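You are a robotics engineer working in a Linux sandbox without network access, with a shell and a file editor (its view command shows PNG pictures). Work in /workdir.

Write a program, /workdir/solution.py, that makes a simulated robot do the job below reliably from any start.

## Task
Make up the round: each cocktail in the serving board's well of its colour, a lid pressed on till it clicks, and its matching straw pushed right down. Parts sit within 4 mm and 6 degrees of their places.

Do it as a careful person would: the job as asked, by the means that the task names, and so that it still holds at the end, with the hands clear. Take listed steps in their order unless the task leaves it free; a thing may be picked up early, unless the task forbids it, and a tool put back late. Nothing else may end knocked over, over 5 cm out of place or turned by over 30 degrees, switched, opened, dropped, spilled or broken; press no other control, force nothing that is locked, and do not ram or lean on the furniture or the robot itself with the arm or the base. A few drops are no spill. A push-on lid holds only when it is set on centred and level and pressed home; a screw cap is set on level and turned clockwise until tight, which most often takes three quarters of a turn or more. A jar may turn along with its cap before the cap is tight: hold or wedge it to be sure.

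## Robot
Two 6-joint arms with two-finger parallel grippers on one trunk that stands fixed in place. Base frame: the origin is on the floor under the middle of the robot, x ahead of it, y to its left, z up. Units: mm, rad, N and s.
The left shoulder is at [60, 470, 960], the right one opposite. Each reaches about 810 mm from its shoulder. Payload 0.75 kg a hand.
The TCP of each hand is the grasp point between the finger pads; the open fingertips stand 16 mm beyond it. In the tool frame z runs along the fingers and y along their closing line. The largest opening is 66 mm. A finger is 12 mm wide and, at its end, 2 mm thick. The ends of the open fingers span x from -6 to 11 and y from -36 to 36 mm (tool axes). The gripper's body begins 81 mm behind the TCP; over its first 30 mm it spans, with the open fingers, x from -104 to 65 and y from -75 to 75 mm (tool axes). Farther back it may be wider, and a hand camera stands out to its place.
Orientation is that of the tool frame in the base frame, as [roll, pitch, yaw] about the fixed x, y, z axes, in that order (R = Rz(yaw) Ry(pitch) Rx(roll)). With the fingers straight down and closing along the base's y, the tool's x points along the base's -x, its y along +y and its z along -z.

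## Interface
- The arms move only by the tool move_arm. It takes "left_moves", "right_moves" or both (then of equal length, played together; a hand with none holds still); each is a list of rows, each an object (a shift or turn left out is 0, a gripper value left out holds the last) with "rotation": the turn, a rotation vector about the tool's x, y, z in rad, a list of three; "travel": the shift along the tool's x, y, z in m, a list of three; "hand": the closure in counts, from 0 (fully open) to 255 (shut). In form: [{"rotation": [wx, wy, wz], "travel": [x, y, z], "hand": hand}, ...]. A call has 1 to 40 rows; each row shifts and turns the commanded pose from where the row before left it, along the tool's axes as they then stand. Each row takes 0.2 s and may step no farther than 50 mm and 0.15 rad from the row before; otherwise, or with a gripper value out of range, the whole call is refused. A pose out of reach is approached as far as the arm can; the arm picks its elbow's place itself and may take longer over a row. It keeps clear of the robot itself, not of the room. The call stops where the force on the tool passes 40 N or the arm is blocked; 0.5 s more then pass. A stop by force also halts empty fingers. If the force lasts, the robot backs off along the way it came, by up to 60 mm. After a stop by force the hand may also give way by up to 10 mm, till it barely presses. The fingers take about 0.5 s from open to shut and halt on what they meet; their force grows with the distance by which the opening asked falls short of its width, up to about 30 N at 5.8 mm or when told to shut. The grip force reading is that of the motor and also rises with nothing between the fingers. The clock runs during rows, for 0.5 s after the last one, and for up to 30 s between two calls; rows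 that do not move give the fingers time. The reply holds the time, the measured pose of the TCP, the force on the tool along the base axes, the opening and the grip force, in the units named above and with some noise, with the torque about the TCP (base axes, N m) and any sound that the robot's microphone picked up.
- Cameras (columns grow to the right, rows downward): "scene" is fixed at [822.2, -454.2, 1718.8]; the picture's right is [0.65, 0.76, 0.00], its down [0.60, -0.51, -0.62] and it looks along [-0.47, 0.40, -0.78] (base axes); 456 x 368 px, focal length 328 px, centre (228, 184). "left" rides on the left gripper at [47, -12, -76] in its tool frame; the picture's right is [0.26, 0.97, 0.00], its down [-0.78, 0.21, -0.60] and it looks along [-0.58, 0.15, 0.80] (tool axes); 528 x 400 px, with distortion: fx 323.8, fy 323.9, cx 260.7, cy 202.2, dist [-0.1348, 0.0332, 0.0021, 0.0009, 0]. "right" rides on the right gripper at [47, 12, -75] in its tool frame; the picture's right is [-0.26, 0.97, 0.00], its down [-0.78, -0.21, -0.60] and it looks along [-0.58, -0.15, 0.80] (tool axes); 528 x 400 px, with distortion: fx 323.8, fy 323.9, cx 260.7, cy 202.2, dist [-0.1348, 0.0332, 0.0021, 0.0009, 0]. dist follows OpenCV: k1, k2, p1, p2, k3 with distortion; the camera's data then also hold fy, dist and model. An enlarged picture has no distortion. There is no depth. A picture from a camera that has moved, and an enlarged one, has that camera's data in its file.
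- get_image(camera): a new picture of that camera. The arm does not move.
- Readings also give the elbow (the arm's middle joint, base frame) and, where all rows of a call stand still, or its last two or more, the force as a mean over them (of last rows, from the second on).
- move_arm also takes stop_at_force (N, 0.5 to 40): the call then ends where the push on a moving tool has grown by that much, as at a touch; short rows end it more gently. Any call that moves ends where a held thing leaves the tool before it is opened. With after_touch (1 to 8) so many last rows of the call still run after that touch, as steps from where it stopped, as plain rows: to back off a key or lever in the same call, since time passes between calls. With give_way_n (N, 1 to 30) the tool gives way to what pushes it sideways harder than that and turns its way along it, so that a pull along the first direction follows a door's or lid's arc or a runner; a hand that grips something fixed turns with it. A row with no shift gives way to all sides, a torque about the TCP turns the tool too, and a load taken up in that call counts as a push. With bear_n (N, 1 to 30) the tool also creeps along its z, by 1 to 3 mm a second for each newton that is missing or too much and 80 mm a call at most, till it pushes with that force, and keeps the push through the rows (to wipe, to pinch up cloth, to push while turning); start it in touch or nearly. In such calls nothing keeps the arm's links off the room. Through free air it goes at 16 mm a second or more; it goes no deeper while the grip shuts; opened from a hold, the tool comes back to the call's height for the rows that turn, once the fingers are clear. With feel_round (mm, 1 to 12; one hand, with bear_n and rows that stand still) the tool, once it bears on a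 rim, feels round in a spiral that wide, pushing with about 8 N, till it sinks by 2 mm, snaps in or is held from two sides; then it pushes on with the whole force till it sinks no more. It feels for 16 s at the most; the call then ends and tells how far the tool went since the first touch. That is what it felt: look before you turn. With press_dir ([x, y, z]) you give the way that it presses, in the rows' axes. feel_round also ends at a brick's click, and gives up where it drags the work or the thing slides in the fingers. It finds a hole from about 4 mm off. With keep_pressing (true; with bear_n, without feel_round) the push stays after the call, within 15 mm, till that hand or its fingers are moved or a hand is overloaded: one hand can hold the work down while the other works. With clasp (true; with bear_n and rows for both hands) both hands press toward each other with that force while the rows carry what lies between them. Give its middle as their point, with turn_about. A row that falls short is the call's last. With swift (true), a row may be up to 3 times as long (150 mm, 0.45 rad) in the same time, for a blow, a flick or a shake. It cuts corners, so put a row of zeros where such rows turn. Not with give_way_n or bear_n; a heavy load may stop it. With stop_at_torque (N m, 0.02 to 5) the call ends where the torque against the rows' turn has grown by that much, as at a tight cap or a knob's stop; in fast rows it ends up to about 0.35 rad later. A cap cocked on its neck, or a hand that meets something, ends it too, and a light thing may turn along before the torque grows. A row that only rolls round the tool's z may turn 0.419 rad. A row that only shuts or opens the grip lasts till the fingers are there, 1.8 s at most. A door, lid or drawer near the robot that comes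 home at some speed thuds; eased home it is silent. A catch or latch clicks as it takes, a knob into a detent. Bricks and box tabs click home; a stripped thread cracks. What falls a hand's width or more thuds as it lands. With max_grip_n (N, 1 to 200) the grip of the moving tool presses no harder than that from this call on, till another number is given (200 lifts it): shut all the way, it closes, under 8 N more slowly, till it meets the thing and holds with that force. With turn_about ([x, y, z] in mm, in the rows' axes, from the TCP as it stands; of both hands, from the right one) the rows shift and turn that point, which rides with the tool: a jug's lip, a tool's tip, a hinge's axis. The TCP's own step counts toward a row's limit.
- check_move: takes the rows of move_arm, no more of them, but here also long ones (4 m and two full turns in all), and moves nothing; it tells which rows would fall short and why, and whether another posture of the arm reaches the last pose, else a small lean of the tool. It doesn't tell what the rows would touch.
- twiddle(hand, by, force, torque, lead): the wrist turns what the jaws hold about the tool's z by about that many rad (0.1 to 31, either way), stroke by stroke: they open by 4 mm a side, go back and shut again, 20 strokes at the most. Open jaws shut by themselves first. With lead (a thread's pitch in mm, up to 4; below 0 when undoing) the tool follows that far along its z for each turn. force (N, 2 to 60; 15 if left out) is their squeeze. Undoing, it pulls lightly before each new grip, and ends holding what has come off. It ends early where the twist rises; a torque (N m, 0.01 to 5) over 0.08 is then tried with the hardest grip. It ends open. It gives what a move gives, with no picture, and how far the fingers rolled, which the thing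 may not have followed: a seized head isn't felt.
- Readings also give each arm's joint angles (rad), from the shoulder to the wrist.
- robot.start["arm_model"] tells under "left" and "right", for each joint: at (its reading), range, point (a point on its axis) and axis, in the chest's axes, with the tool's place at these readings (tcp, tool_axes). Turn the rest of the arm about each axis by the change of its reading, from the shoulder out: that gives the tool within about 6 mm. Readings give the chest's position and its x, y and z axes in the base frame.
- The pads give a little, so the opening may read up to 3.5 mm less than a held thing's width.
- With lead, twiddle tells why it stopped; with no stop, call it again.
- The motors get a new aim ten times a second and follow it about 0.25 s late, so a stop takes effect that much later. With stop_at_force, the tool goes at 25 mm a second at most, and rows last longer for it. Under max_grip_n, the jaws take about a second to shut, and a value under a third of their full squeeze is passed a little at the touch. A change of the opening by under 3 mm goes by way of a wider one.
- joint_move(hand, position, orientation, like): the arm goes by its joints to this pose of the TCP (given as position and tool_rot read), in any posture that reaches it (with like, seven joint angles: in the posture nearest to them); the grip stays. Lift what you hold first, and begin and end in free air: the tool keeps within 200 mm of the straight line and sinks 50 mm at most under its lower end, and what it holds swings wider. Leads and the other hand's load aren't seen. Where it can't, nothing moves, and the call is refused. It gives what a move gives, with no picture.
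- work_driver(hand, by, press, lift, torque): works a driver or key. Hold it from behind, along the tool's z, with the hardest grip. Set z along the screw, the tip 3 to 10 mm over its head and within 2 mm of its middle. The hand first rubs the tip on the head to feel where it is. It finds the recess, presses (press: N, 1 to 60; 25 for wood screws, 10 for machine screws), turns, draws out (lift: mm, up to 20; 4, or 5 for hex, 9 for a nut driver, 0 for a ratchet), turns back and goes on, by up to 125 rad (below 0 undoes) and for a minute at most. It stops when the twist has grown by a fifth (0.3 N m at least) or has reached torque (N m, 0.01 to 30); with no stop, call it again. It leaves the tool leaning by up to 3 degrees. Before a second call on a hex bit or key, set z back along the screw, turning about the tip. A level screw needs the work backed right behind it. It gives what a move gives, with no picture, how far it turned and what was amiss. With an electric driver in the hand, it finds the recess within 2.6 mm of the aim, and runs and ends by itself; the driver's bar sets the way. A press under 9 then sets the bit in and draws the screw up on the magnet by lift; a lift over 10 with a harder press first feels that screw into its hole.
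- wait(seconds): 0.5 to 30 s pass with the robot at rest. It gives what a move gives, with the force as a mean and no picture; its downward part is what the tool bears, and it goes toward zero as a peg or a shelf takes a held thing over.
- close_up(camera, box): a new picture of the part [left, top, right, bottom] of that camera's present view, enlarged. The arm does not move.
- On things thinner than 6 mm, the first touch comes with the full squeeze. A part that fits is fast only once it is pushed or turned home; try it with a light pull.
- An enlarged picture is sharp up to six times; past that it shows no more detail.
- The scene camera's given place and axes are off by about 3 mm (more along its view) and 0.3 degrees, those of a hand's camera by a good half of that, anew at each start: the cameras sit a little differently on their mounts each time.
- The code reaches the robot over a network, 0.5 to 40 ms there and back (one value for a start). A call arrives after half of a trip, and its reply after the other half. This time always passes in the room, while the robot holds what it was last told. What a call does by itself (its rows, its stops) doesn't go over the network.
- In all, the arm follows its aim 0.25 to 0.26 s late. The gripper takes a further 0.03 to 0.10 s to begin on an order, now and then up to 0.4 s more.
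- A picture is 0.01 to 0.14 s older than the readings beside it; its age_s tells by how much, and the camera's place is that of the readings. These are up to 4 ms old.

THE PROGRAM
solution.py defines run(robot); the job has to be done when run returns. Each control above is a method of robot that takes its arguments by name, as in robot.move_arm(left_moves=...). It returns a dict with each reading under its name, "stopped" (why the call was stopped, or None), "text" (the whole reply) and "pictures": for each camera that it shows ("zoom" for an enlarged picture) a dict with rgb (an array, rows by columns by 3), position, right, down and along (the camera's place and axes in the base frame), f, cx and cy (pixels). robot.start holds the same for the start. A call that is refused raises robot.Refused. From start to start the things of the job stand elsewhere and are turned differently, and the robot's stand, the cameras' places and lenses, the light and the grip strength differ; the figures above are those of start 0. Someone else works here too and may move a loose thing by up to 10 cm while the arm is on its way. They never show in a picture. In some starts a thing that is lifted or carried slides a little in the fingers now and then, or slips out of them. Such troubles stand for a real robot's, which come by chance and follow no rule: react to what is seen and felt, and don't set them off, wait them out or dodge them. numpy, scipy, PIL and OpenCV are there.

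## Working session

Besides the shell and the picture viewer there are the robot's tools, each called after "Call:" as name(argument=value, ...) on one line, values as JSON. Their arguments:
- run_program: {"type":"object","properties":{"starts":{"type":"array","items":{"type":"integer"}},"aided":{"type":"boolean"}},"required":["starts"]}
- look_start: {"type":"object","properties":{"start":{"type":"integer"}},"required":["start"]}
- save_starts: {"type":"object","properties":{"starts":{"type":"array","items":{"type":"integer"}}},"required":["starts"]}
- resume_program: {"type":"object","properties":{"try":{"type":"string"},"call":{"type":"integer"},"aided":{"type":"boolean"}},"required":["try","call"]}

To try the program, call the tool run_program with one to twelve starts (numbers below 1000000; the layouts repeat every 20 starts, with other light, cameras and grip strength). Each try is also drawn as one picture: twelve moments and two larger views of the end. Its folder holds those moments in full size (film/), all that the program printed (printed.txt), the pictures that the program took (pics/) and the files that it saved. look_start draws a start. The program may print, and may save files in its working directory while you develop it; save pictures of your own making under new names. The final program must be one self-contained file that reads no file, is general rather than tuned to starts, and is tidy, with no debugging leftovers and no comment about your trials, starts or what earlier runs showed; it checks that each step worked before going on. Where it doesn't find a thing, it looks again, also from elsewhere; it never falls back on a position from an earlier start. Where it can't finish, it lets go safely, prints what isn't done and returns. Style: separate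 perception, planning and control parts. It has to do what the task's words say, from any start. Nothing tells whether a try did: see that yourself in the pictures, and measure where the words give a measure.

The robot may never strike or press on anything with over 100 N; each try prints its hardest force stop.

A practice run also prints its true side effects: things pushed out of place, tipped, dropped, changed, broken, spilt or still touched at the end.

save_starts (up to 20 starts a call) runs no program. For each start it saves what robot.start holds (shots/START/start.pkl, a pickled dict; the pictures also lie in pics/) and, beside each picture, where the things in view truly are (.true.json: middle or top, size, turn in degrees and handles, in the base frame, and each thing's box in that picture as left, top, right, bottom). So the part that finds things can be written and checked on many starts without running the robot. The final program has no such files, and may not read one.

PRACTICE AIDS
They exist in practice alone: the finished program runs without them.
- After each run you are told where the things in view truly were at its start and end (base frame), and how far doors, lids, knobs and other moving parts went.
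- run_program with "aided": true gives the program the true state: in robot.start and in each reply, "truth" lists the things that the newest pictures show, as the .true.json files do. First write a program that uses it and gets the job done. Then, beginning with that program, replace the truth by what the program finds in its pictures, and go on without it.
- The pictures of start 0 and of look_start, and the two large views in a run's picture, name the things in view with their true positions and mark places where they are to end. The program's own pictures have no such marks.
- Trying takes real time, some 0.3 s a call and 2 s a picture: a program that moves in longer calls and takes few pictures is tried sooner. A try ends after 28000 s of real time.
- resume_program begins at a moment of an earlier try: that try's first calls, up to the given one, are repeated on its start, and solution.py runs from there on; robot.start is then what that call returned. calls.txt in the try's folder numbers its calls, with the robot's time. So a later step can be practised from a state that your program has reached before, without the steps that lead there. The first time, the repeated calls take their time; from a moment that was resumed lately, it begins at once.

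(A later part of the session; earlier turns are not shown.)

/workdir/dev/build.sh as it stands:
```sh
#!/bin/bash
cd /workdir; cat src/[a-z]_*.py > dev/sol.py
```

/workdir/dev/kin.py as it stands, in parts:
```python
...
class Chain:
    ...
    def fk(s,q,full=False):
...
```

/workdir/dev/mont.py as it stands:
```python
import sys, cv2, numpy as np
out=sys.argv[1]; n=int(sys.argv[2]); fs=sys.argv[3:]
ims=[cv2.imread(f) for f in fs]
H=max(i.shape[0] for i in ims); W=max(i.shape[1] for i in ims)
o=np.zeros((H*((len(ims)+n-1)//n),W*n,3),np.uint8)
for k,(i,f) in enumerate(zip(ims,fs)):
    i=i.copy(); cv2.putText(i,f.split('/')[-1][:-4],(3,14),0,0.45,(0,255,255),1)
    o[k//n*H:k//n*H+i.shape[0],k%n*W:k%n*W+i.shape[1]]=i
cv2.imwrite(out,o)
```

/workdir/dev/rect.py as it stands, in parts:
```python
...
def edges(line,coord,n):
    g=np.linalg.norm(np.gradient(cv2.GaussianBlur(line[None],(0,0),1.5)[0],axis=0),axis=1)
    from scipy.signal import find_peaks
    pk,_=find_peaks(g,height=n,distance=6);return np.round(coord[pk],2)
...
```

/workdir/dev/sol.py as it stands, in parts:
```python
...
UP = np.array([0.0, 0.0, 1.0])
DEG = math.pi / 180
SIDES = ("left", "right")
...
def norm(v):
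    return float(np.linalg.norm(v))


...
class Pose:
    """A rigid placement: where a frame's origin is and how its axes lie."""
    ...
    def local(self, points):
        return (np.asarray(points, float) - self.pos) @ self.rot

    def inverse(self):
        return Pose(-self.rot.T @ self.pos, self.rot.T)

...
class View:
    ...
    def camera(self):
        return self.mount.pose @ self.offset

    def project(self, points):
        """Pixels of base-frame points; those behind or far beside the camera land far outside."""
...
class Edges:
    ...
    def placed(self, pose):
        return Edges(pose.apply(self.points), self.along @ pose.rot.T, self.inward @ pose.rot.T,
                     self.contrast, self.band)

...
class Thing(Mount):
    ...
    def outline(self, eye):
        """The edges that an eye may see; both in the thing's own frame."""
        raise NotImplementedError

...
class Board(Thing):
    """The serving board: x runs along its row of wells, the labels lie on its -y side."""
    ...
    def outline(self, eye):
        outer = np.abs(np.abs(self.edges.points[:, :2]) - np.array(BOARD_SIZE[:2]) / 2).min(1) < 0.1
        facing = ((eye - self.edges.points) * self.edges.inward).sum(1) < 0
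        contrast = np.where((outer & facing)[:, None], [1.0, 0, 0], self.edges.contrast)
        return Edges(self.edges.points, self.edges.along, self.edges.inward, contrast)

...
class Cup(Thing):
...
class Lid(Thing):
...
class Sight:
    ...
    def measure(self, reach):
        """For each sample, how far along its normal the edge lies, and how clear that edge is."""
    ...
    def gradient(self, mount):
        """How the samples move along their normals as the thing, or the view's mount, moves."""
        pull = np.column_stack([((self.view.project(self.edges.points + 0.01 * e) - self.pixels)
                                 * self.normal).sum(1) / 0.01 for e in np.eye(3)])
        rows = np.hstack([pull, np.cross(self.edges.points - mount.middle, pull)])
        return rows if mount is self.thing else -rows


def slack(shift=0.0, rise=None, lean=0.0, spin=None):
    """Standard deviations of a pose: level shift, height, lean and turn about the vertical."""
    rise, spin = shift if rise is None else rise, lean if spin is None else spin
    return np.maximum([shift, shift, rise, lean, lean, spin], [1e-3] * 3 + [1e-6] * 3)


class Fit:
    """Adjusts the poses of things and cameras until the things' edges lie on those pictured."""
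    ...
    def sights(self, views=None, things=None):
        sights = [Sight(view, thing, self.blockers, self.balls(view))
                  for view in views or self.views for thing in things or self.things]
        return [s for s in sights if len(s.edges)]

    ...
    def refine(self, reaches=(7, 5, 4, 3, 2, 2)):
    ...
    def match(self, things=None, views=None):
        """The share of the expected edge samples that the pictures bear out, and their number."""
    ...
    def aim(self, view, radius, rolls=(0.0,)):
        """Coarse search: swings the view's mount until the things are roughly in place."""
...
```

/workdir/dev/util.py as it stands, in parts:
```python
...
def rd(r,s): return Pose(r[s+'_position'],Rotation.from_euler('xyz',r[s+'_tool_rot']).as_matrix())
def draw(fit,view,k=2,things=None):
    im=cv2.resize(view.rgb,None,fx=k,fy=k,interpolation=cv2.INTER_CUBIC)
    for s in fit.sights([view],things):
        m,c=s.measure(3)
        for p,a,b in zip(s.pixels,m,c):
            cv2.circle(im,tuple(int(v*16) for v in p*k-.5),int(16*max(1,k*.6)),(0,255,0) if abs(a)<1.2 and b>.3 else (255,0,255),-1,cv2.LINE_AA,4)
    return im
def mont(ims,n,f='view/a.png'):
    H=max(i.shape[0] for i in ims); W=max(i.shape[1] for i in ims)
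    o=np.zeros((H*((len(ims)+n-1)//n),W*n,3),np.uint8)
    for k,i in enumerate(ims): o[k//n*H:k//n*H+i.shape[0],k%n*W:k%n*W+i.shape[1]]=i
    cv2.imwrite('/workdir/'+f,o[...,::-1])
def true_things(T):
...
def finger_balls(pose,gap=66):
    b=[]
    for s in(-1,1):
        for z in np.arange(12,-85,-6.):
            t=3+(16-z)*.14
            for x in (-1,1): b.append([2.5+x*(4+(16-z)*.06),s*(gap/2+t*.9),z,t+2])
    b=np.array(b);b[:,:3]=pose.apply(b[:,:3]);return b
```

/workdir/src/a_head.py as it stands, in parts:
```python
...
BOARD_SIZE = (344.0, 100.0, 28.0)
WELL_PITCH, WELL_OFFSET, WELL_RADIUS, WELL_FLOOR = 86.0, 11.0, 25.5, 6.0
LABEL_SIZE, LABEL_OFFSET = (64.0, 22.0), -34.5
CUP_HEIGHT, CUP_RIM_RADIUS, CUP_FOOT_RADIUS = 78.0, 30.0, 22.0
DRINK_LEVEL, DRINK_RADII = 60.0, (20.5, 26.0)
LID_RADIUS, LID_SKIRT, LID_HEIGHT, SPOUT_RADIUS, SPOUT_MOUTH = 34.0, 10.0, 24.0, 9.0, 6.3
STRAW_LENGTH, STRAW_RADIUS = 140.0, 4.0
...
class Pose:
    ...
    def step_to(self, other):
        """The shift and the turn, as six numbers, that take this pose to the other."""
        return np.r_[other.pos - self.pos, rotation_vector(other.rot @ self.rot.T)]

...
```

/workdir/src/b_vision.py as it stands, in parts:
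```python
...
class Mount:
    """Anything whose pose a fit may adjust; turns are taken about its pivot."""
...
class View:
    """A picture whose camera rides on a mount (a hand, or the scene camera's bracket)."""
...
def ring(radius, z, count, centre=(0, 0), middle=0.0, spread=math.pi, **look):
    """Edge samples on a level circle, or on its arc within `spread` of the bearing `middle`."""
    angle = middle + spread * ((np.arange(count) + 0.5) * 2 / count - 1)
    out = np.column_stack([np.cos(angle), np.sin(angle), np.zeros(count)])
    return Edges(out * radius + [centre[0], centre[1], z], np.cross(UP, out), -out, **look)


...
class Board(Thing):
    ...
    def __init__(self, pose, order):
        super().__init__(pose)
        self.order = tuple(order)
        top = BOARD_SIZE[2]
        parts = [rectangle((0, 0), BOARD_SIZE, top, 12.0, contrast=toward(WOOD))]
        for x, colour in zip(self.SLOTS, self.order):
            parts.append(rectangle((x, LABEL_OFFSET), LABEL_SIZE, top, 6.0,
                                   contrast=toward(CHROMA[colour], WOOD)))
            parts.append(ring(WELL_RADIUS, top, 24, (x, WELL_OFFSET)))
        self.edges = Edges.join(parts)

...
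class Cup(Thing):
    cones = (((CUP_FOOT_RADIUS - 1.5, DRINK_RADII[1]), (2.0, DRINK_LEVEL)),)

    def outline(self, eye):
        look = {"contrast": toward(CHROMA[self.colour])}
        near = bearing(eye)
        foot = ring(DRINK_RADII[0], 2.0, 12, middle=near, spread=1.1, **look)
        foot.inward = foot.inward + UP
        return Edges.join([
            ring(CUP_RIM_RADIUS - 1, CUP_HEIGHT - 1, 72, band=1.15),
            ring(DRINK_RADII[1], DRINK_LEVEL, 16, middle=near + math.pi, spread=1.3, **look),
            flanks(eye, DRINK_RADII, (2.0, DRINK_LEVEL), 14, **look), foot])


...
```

View /workdir/view/a.png

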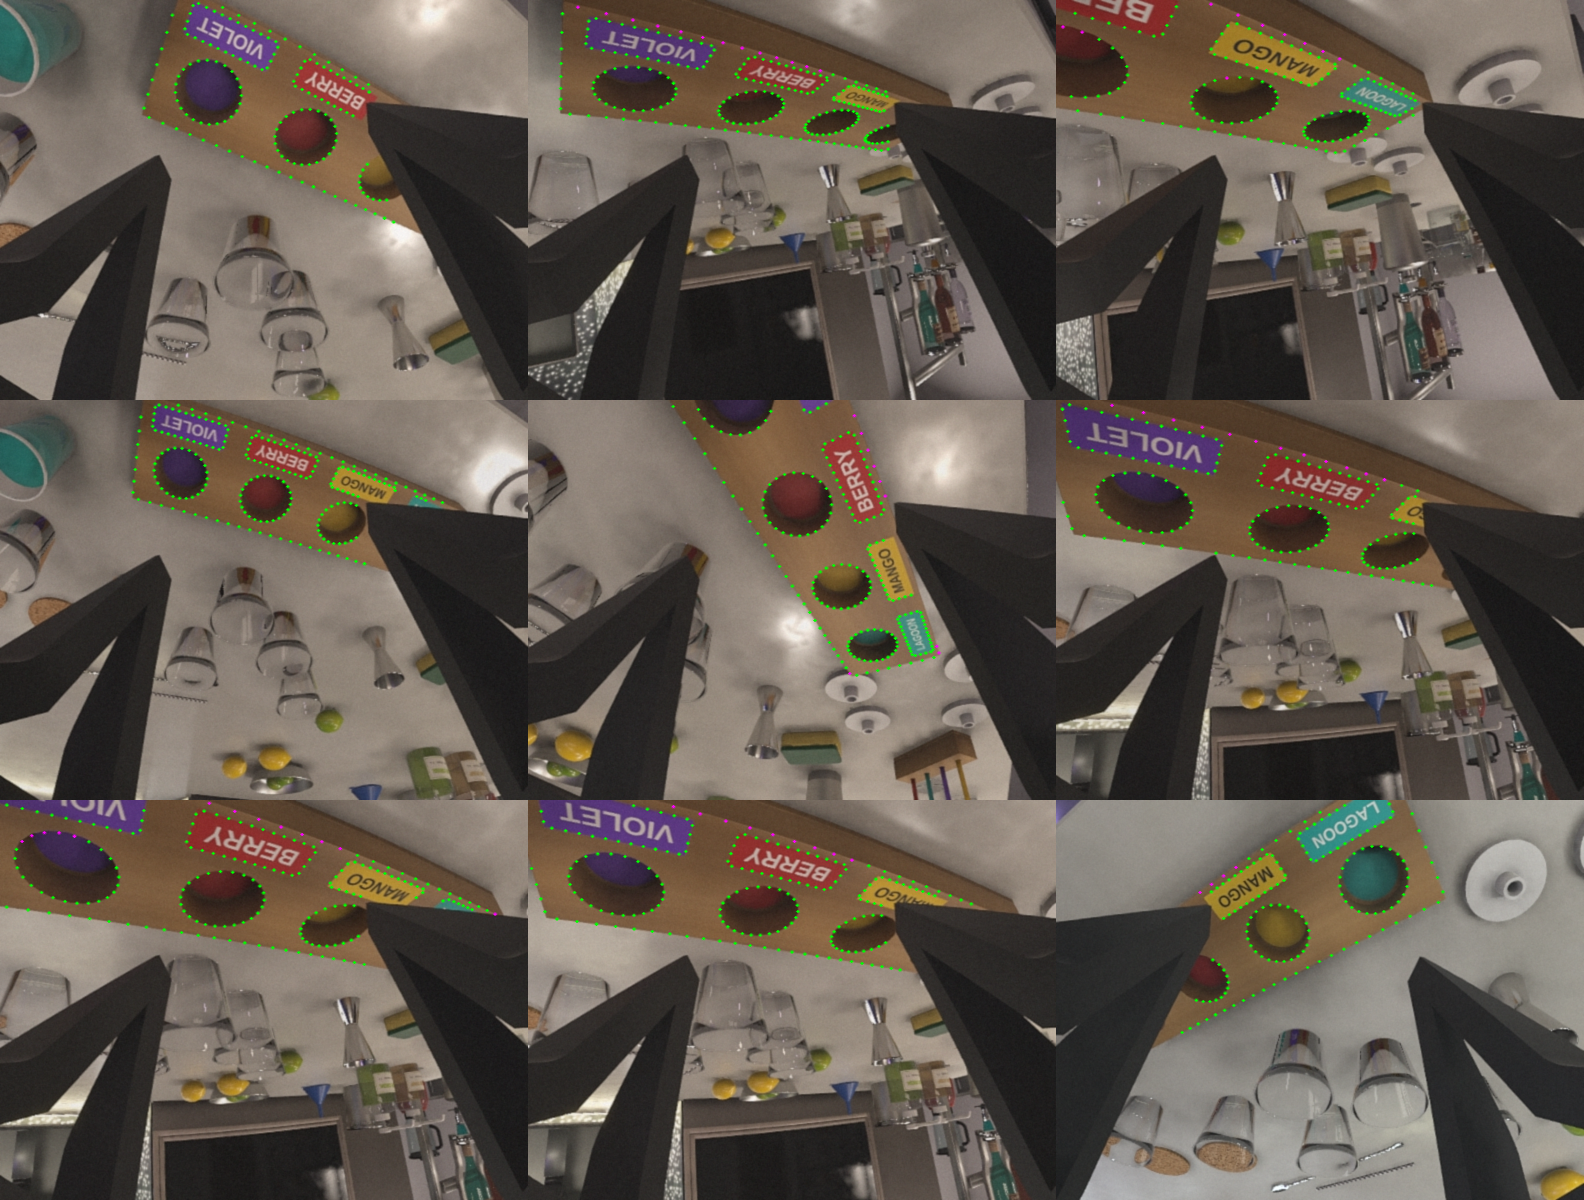

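```bash
cd /workdir; cat > dev/cal2.py <<'E'
from util import *
from kin import Chain
from scipy.optimize import least_squares
L=pickle.load(open('runs/005_start0/log.pkl','rb'));D=pickle.load(open('dev/cal0.pkl','rb'))
for s in SIDES:
  C=Chain(L['start'],s);d=[e for e in D if e['side']==s and e['tag']!='hys']
  if s=='left': del d[11]
  for mode in ('off','off+flex','off+flex+cam'):
    A=[];b=[]
    for e in d:
        p,R,J,P,Ax=C.fk(e['q'],True)
        coms=[((P[1]+P[2])/2,.8,1),((P[2]+P[4])/2,.75,3),(P[4]+(p-P[4])*.4,.9,5)]
        tau=np.array([sum(np.cross(c-P[j],[0,0,-9.81*m])@Ax[j]/1000 for c,m,k in coms if k>=j) for j in range(6)])
        cam=np.zeros((6,6));cam[:3,:3]=R;cam[3:,3:]=R
        w=np.zeros((6,3));w[0,0]=w[1,1]=1;w[5,2]=1;w[:3,2]=np.cross(UP,p-[468,7,0])
        M=np.hstack([J,J*tau,cam,w]);W=1/np.maximum(e['spread'],[.3]*3+[.001]*3)
        A.append(M*W[:,None]);b.append(e['read'].step_to(e['true'])*W);e['M']=M
    sg=np.r_[[.05]*6,[.01 if 'flex' in mode else 1e-9]*6,[2 if 'cam' in mode else 1e-9]*3,[.003 if 'cam' in mode else 1e-9]*3,.4,.4,.005]
    A=np.vstack(A);b=np.concatenate(b);x=np.linalg.solve(A.T@A+np.diag(sg**-2.),A.T@b)
    r=np.array([e['read'].step_to(e['true'])-e['M']@x for e in d])
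    np.set_printoptions(precision=2)
    print(s,mode,'rms',r[:,:3].std(0),r[:,3:].std(0)/DEG,'off',x[:6]/DEG,'flex',x[6:12]*1e3,'cam',x[12:15],x[15:18]/DEG)
for k in range(20):
    st=pickle.load(open(f'shots/{k}/start.pkl','rb'))
    o=[]
    for s in SIDES:
        r=rd(st,s);v=View(st['pictures'][s],Mount(r),r);o.append(f"{np.round(v.offset.pos,1)} {v.offset.axis} f{v.focal[0]} {v.centre} {v.size} k{None if v.dist is None else v.dist[0]}")
    if k<8:print(k,*o)
E
python3 dev/cal2.py; python3 dev/mont.py view/a.png 3 shots/{1,2,3}/pics/000_left.png shots/{1,2,3}/pics/000_right.png
```

```text
left off rms [2.31 0.59 0.68] [0.12 0.34 0.11] off [-0.22 -0.42  0.8   1.31 -1.84  0.2 ] flex [ 0. -0.  0.  0. -0. -0.] cam [0. 0. 0.] [-0. -0.  0.]
left off+flex rms [2.06 0.42 0.63] [0.11 0.4  0.12] off [-0.21 -0.32 -0.74  1.31 -1.53  0.21] flex [  0.    -0.47   7.63  -1.74 -23.1   -0.05] cam [0. 0. 0.] [-0. -0.  0.]
left off+flex+cam rms [1.48 0.5  0.54] [0.15 0.21 0.07] off [ 0.04 -1.51 -0.02  1.33 -1.38  0.88] flex [0.   1.25 3.64 3.17 6.98 0.03] cam [2.94 0.98 4.13] [-0.57 -0.14 -0.  ]
right off rms [1.92 0.39 0.91] [0.11 0.3  0.13] off [ 0.24  0.02  0.44 -0.48 -1.34 -0.2 ] flex [ 0. -0. -0. -0. -0.  0.] cam [ 0. -0.  0.] [ 0. -0. -0.]
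right off+flex rms [1.73 0.41 0.9 ] [0.05 0.38 0.13] off [ 0.24  0.2   0.63 -0.45 -1.12 -0.2 ] flex [  0.    -0.62  -0.2  -12.4  -18.44   0.02] cam [ 0. -0.  0.] [ 0. -0. -0.]
right off+flex+cam rms [1.1  0.78 0.7 ] [0.13 0.21 0.06] off [ 0.56 -0.88  0.61 -0.45 -0.88  0.32] flex [ 0.    0.93 -0.85  1.92 12.21 -0.  ] cam [ 2.5  -2.31  3.54] [ 0.45 -0.34  0.  ]
0 [ 47.2 -11.8 -75.2] [-0.58  0.15  0.8 ] f323.8 [260.7 202.2] [528. 400.] k-0.1348 [ 46.9  13.  -75.7] [-0.58 -0.15  0.8 ] f323.8 [260.7 202.2] [528. 400.] k-0.1348
1 [ 47.9 -12.6 -74.9] [-0.58  0.15  0.8 ] f323.8 [260.7 202.2] [528. 400.] k-0.1348 [ 47.7  12.4 -75.8] [-0.58 -0.15  0.8 ] f323.8 [260.7 202.2] [528. 400.] k-0.1348
2 [ 47.5 -12.9 -74.8] [-0.58  0.15  0.8 ] f323.8 [260.7 202.2] [528. 400.] k-0.1348 [ 47.2  12.  -76.1] [-0.58 -0.15  0.8 ] f323.8 [260.7 202.2] [528. 400.] k-0.1348
3 [ 47.3 -13.1 -74.9] [-0.58  0.15  0.8 ] f323.8 [260.7 202.2] [528. 400.] k-0.1348 [ 47.4  11.9 -75.9] [-0.58 -0.15  0.8 ] f323.8 [260.7 202.2] [528. 400.] k-0.1348
4 [ 46.6 -12.3 -75.2] [-0.58  0.15  0.8 ] f323.8 [260.7 202.2] [528. 400.] k-0.1348 [ 46.8  12.3 -75.8] [-0.58 -0.15  0.8 ] f323.8 [260.7 202.2] [528. 400.] k-0.1348
5 [ 47.1 -13.  -75.1] [-0.58  0.15  0.8 ] f323.8 [260.7 202.2] [528. 400.] k-0.1348 [ 47.   12.5 -75.9] [-0.58 -0.15  0.8 ] f323.8 [260.7 202.2] [528. 400.] k-0.1348
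6 [ 47.9 -12.5 -74.9] [-0.58  0.15  0.8 ] f323.8 [260.7 202.2] [528. 400.] k-0.1348 [ 47.6  12.7 -76.2] [-0.58 -0.15  0.8 ] f323.8 [260.7 202.2] [528. 400.] k-0.1348
7 [ 47.5 -12.6 -75.1] [-0.58  0.15  0.8 ] f323.8 [260.7 202.2] [528. 400.] k-0.1348 [ 47.5  12.5 -76. ] [-0.58 -0.15  0.8 ] f323.8 [260.7 202.2] [528. 400.] k-0.1348
```

View /workdir/view/a.png

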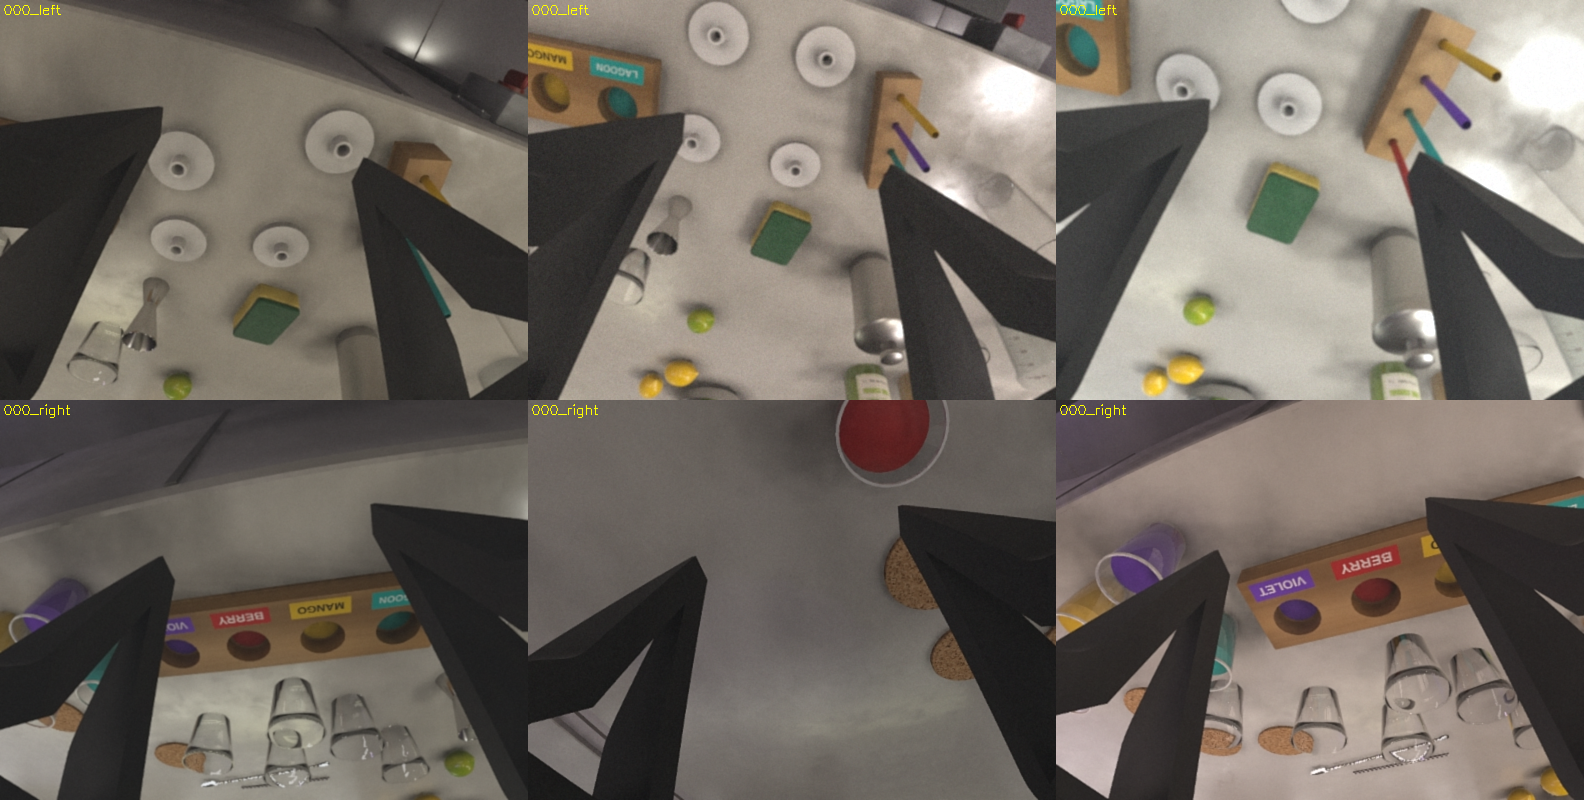

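```bash
cd /workdir; cat > dev/shape.py <<'E'
from util import *
import sol
def getp(n):
    if '[' in n: a,i=n[:-1].split('[');return getattr(sol,a)[int(i)]
    return getattr(sol,n)
def setp(n,v):
    if '[' in n: a,i=n[:-1].split('[');t=list(getattr(sol,a));t[int(i)]=v;setattr(sol,a,tuple(t))
    else: setattr(sol,n,v)
def fresh(t):
    if isinstance(t,Board):
        Board.SLOTS=(np.arange(4)-1.5)*sol.WELL_PITCH;t.edges=Board(t.pose,t.order).edges
def adjust(fits,names,iters=4):
    for it in range(iters):
        H=np.eye(len(names))*1e-2;g=np.zeros(len(names));rr=[]
        for f in fits:
            for t in f.things:fresh(t)
            f.refine((3,2,2));ms=list(f.free);A=[];B=[];m=[];w=[]
            for s in f.sights():
                t=s.thing;eye=t.pose.local(s.view.camera.pos);full=t.outline(eye).placed(t.pose).points
                idx=[np.argmin(((full-p)**2).sum(1)) for p in s.edges.points]
                cols=[]
                for n in names:
                    v=getp(n);setp(n,v+.01);fresh(t)
                    cols.append(((s.view.project(t.outline(eye).placed(t.pose).points[idx])-s.pixels)*s.normal).sum(1)/.01)
                    setp(n,v);fresh(t)
                mi,c=s.measure(3);B.append(np.array(cols).T);m.append(mi);w.append(c/(1+(mi/.8)**2)**2)
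                A.append(np.hstack([s.gradient(k) if k in(t,s.view.mount) else np.zeros((len(mi),6)) for k in ms]))
            A,B,m,w=np.vstack(A),np.vstack(B),np.concatenate(m),np.concatenate(w)
            N=np.linalg.inv((A.T*w)@A+np.diag(np.concatenate([f.free[k] for k in ms])**-2.)*.3);C=(A.T*w)@B
            H+=(B.T*w)@B-C.T@N@C;g+=(B.T*w)@m-C.T@N@((A.T*w)@m);rr.append(np.sqrt((w*m*m).sum()/w.sum()))
        d=np.linalg.solve(H,g)
        for n,x in zip(names,d):setp(n,getp(n)+x)
    print('rms',np.round(np.mean(rr),2),{n:(round(float(getp(n)),2),round(float(s),2)) for n,s in zip(names,np.sqrt(np.diag(np.linalg.inv(H)))*.5)})
if __name__=='__main__':
    L=pickle.load(open('runs/005_start0/log.pkl','rb'));D=pickle.load(open('dev/cal0.pkl','rb'))
    things=true_things(L['start']['truth']);fits=[]
    P=[e for e in L['log'] if e['kind']=='pic' and e['tag'] in('cal','hys','roll')]
    for e,d in zip(P,D):
        if e['tag']!='cal':continue
        m=Mount(d['true']);v=View(e['r']['pictures'][d['side']],m,d['read'])
        fits.append(Fit([v],things[:1],{m:slack(10,lean=5*DEG)},things,lambda v:finger_balls(v.mount.pose)))
    adjust(fits,['WELL_PITCH','WELL_OFFSET','WELL_RADIUS','LABEL_SIZE[0]','LABEL_SIZE[1]','LABEL_OFFSET','BOARD_SIZE[1]'])
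    Z={'cupz':[],'lidz':[]};ims=[]
    for i,e in enumerate(L['log']):
        if e['kind']=='zoom':
            p=L['log'][i-1];s=p['side'];read=rd(p['last'],s)
            near=min((d for d in D if d['side']==s),key=lambda d:norm(d['read'].step_to(read)[3:]))
            m=Mount(read@near['read'].inverse()@near['true']);v=View(e['r']['pictures']['zoom'],m,read)
            t=[t for t in things if str(t)==('teal cup' if e['tag']=='cupz' else 'lid')];t=t[0] if len(t)==1 else t[2]
            if e['tag']=='cupz' and len(Z['cupz'])==2:continue
            f=Fit([v],[t],{m:slack(10,lean=3*DEG)},things,lambda v:finger_balls(v.mount.pose))
            f.aim(v,60).refine((14,10,7,5,4,3,2,2));Z[e['tag']].append(f);print(e['tag'],f.match())
    for k,name,tn in ((2,'cupz','red cup'),(3,'cupz','purple cup'),(4,'lidz','lid')):
        p=json.load(open(f'runs/003_start4/pics/00{k}_zoom.json'));p['rgb']=cv2.imread(f'runs/003_start4/pics/00{k}_zoom.png')[...,::-1]
        T=true_things(json.load(open('shots/4/pics/000_scene.true.json'))['things']);t=[t for t in T if str(t)==tn][0]
        m=Mount(Pose(p['position']));v=View(p,m,m.pose)
        f=Fit([v],[t],{m:slack(3,lean=.3*DEG)});f.aim(v,45).refine();Z[name].append(f);print(tn,f.match())
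    adjust(Z['cupz'],['CUP_RIM_RADIUS','DRINK_LEVEL','DRINK_RADII[0]','DRINK_RADII[1]'],6)
    adjust(Z['lidz'],['LID_RADIUS','LID_SKIRT','SPOUT_RADIUS','SPOUT_MOUTH'],6)
    mont([draw(f,f.views[0],1) for f in Z['cupz']+Z['lidz']],4)
E
python3 dev/shape.py
```

```text
rms 0.16 {'WELL_PITCH': (86.17, 0.02), 'WELL_OFFSET': (11.2, 0.02), 'WELL_RADIUS': (25.52, 0.01), 'LABEL_SIZE[0]': (64.41, 0.04), 'LABEL_SIZE[1]': (22.4, 0.02), 'LABEL_OFFSET': (-33.64, 0.03), 'BOARD_SIZE[1]': (100.03, 0.07)}
cupz (0.7734375, 128)
cupz (0.8203125, 128)
lidz (0.7352941176470589, 136)
lidz (0.6544117647058824, 136)
lidz (0.7692307692307693, 130)
red cup (0.6239316239316239, 117)
purple cup (0.6776859504132231, 121)
lid (0.6397058823529411, 136)
rms 0.34 {'CUP_RIM_RADIUS': (30.22, 0.04), 'DRINK_LEVEL': (58.79, 0.08), 'DRINK_RADII[0]': (20.88, 0.07), 'DRINK_RADII[1]': (26.54, 0.06)}
rms 0.32 {'LID_RADIUS': (33.58, 0.08), 'LID_SKIRT': (9.56, 0.05), 'SPOUT_RADIUS': (9.0, 0.04), 'SPOUT_MOUTH': (6.31, 0.05)}
```

View /workdir/view/a.png

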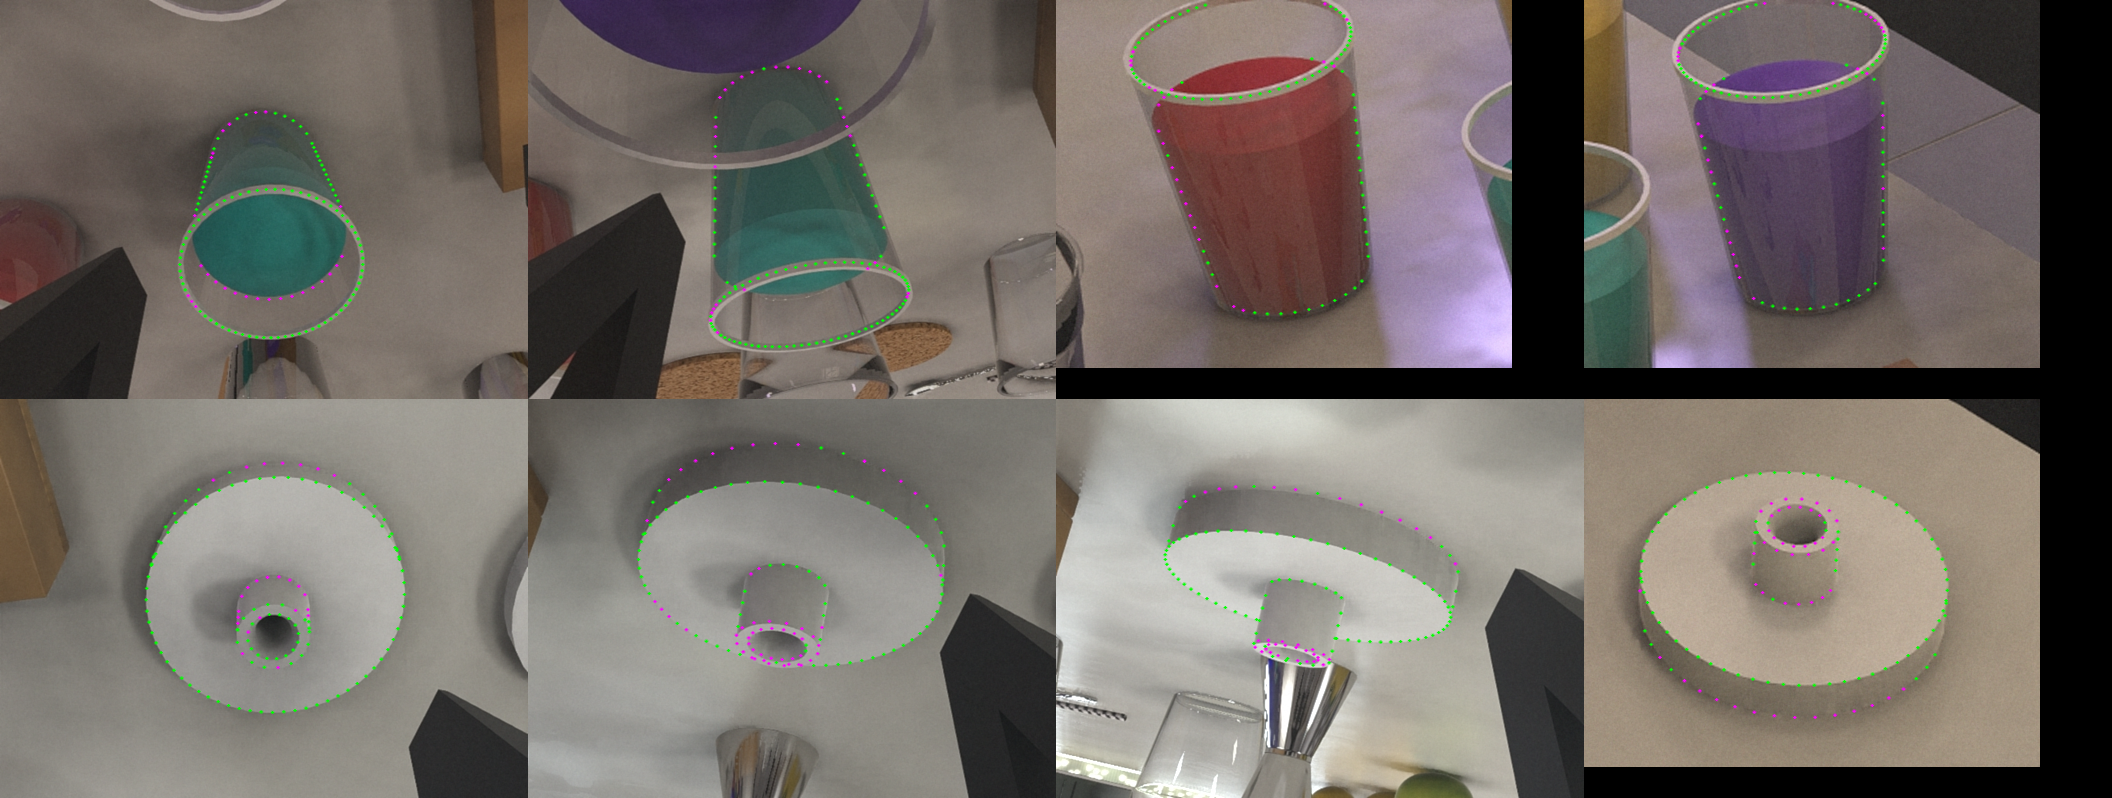

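```bash
cd /workdir; python3 - <<'E'
import re
s=open('src/a_head.py').read()
s=s.replace("LABEL_SIZE, LABEL_OFFSET = (64.0, 22.0), -34.5","LABEL_SIZE, LABEL_OFFSET, LABEL_RISE = (64.0, 22.0), -34.0, 0.3")
s=s.replace("DRINK_LEVEL, DRINK_RADII = 60.0, (20.5, 26.0)","DRINK_FLOOR, DRINK_LEVEL, DRINK_RADII = 2.0, 61.0, (20.8, 26.6)")
s=s.replace("34.0, 10.0, 24.0, 9.0, 6.3","34.0, 10.5, 23.5, 9.0, 6.3")
open('src/a_head.py','w').write(s)
s=open('src/b_vision.py').read()
s=s.replace("LABEL_SIZE, top, 6.0,","LABEL_SIZE, top + LABEL_RISE, 6.0,")
s=s.replace("ring(DRINK_RADII[0], 2.0,","ring(DRINK_RADII[0], DRINK_FLOOR,").replace("(2.0, DRINK_LEVEL)","(DRINK_FLOOR, DRINK_LEVEL)")
open('src/b_vision.py','w').write(s)
s=open('dev/shape.py').read()
s=s.replace("'LABEL_OFFSET',","'LABEL_OFFSET','LABEL_RISE',").replace("'DRINK_LEVEL',","'DRINK_LEVEL','DRINK_FLOOR',").replace("'LID_SKIRT',","'LID_SKIRT','LID_HEIGHT',")
s=s.replace("mi,c=s.measure(3);","mi,c=s.measure(6 if it<2 else 3);").replace("(mi/.8)","(mi/(3 if it<2 else .8))")
open('dev/shape.py','w').write(s)
E
dev/build.sh; python3 dev/shape.py
```

```text
rms 0.14 {'WELL_PITCH': (86.13, 0.02), 'WELL_OFFSET': (11.18, 0.02), 'WELL_RADIUS': (25.46, 0.01), 'LABEL_SIZE[0]': (64.37, 0.04), 'LABEL_SIZE[1]': (22.29, 0.02), 'LABEL_OFFSET': (-33.82, 0.03), 'LABEL_RISE': (0.63, 0.04), 'BOARD_SIZE[1]': (99.58, 0.07)}
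cupz (0.828125, 128)
cupz (0.7338709677419355, 124)
lidz (0.6838235294117647, 136)
lidz (0.6544117647058824, 136)
lidz (0.7076923076923077, 130)
red cup (0.6837606837606838, 117)
purple cup (0.7272727272727273, 121)
lid (0.6764705882352942, 136)
rms 0.3 {'CUP_RIM_RADIUS': (30.44, 0.06), 'DRINK_LEVEL': (57.13, 4.98), 'DRINK_FLOOR': (2.55, 0.14), 'DRINK_RADII[0]': (21.5, 0.07), 'DRINK_RADII[1]': (26.77, 0.48)}
rms 0.28 {'LID_RADIUS': (33.81, 0.1), 'LID_SKIRT': (10.48, 0.07), 'LID_HEIGHT': (23.79, 0.12), 'SPOUT_RADIUS': (9.27, 0.04), 'SPOUT_MOUTH': (5.99, 0.07)}
```

View /workdir/view/a.png

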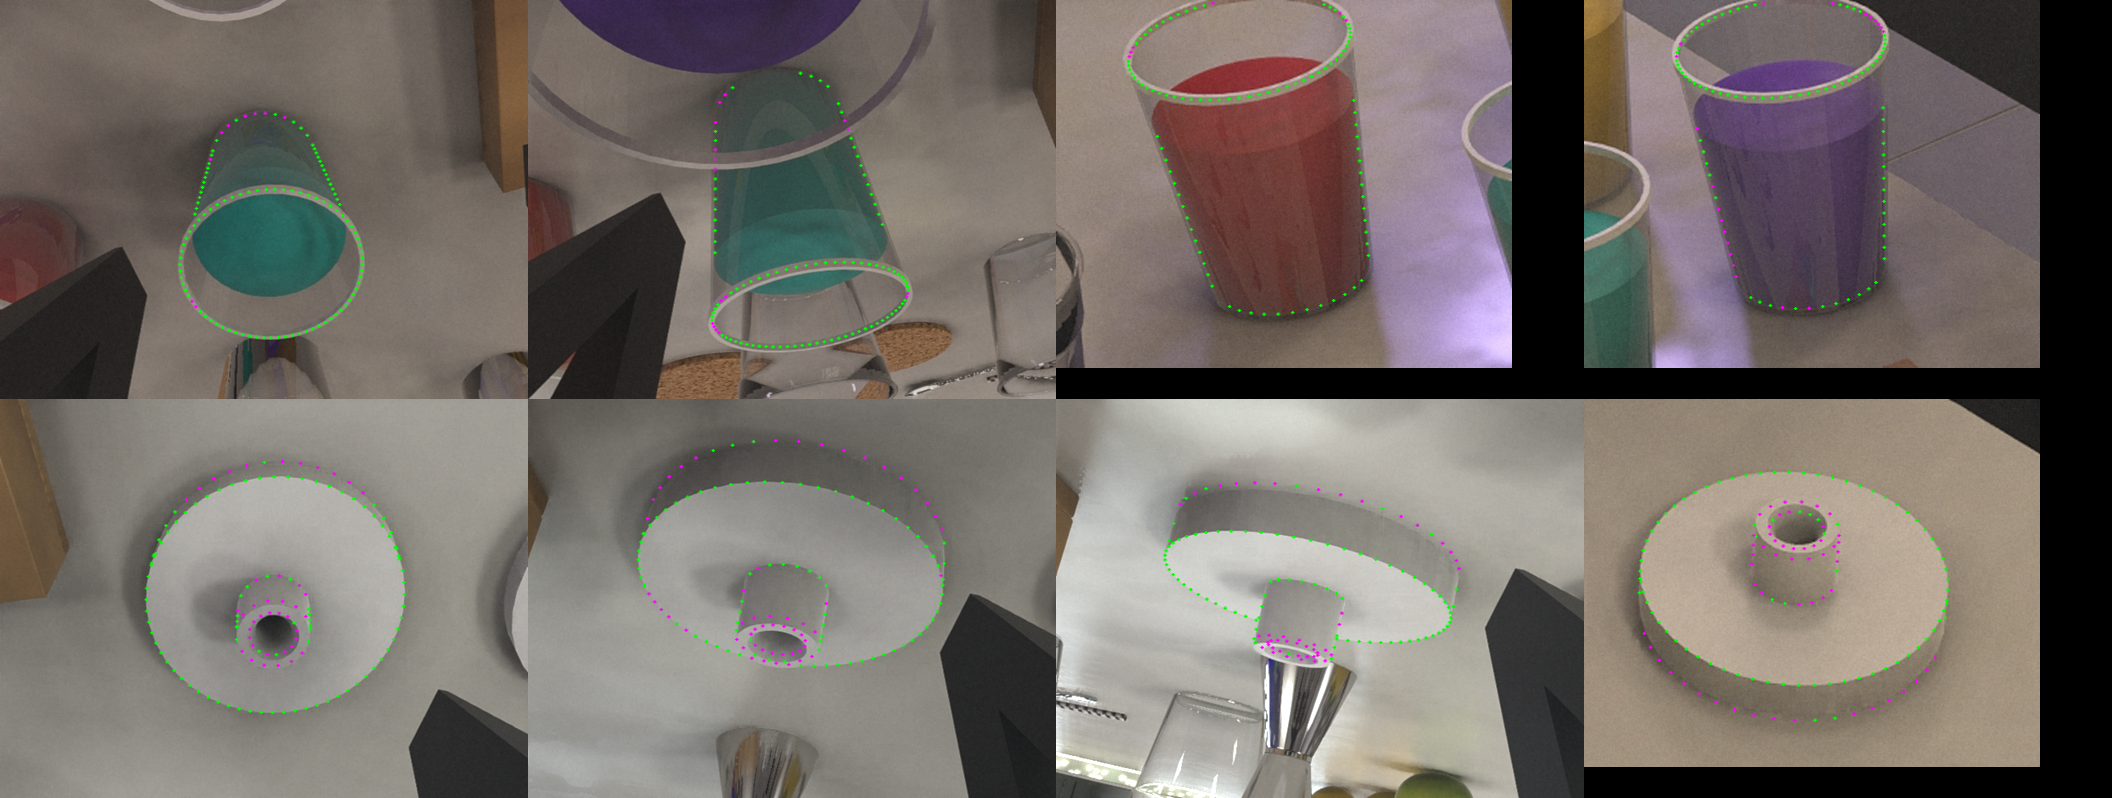

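```bash
cd /workdir; python3 - <<'E'
s=open('src/a_head.py').read()
s=s.replace("-34.0, 0.3","-33.8, 0.6").replace("86.0, 11.0, 25.5, 6.0","86.1, 11.2, 25.5, 6.0").replace("(64.0, 22.0)","(64.3, 22.3)")
s=s.replace("2.0, 61.0, (20.8, 26.6)","2.5, 57.5, (21.3, 26.8)").replace("78.0, 30.0, 22.0","78.0, 30.3, 22.5")
s=s.replace("34.0, 10.5, 23.5, 9.0, 6.3","33.7, 9.0, 24.4, 9.0, 6.3")
open('src/a_head.py','w').write(s)
s=open('dev/shape.py').read()
s=s.replace("def fresh(t):","""def fresh(t):
    Cup.cones=(((sol.DRINK_RADII[0], sol.DRINK_RADII[1]), (sol.DRINK_FLOOR, sol.DRINK_LEVEL)),)
    Lid.cones=(((sol.LID_RADIUS,) * 2, (0.0, sol.LID_SKIRT)), ((sol.SPOUT_RADIUS,) * 2, (sol.LID_SKIRT, sol.LID_HEIGHT)))""")
s=s.replace("    adjust(fits,","    if 0:adjust(fits,").replace("'LID_SKIRT','LID_HEIGHT',","'LID_SKIRT',")
open('dev/shape.py','w').write(s)
E
dev/build.sh; python3 dev/shape.py | tail -n 2
cat > dev/fing.py <<'E'
from util import *
ims=[]
for s in SIDES:
    st=pickle.load(open('shots/3/start.pkl','rb'))
    im=st['pictures'][s]['rgb'];im=(np.clip(im/110.,0,1)**.8*255).astype(np.uint8)
    im=cv2.resize(im,None,fx=1.8,fy=1.8,interpolation=cv2.INTER_CUBIC)
    for x in range(0,528,50):cv2.line(im,(int(x*1.8),0),(int(x*1.8),720),(255,255,0),1);cv2.putText(im,str(x),(int(x*1.8),15),0,.5,(255,0,0),1)
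    for x in range(0,400,50):cv2.line(im,(0,int(x*1.8)),(950,int(x*1.8)),(255,255,0),1);cv2.putText(im,str(x),(0,int(x*1.8)),0,.5,(255,0,0),1)
    ims.append(im)
mont(ims,2,'view/b.png')
E
python3 dev/fing.py
```

```text
rms 0.31 {'CUP_RIM_RADIUS': (30.59, 0.05), 'DRINK_LEVEL': (58.58, 0.06), 'DRINK_FLOOR': (2.45, 0.14), 'DRINK_RADII[0]': (21.44, 0.06), 'DRINK_RADII[1]': (26.97, 0.06)}
rms 0.24 {'LID_RADIUS': (34.21, 0.06), 'LID_SKIRT': (9.16, 0.03), 'SPOUT_RADIUS': (9.23, 0.03), 'SPOUT_MOUTH': (6.47, 0.02)}
```

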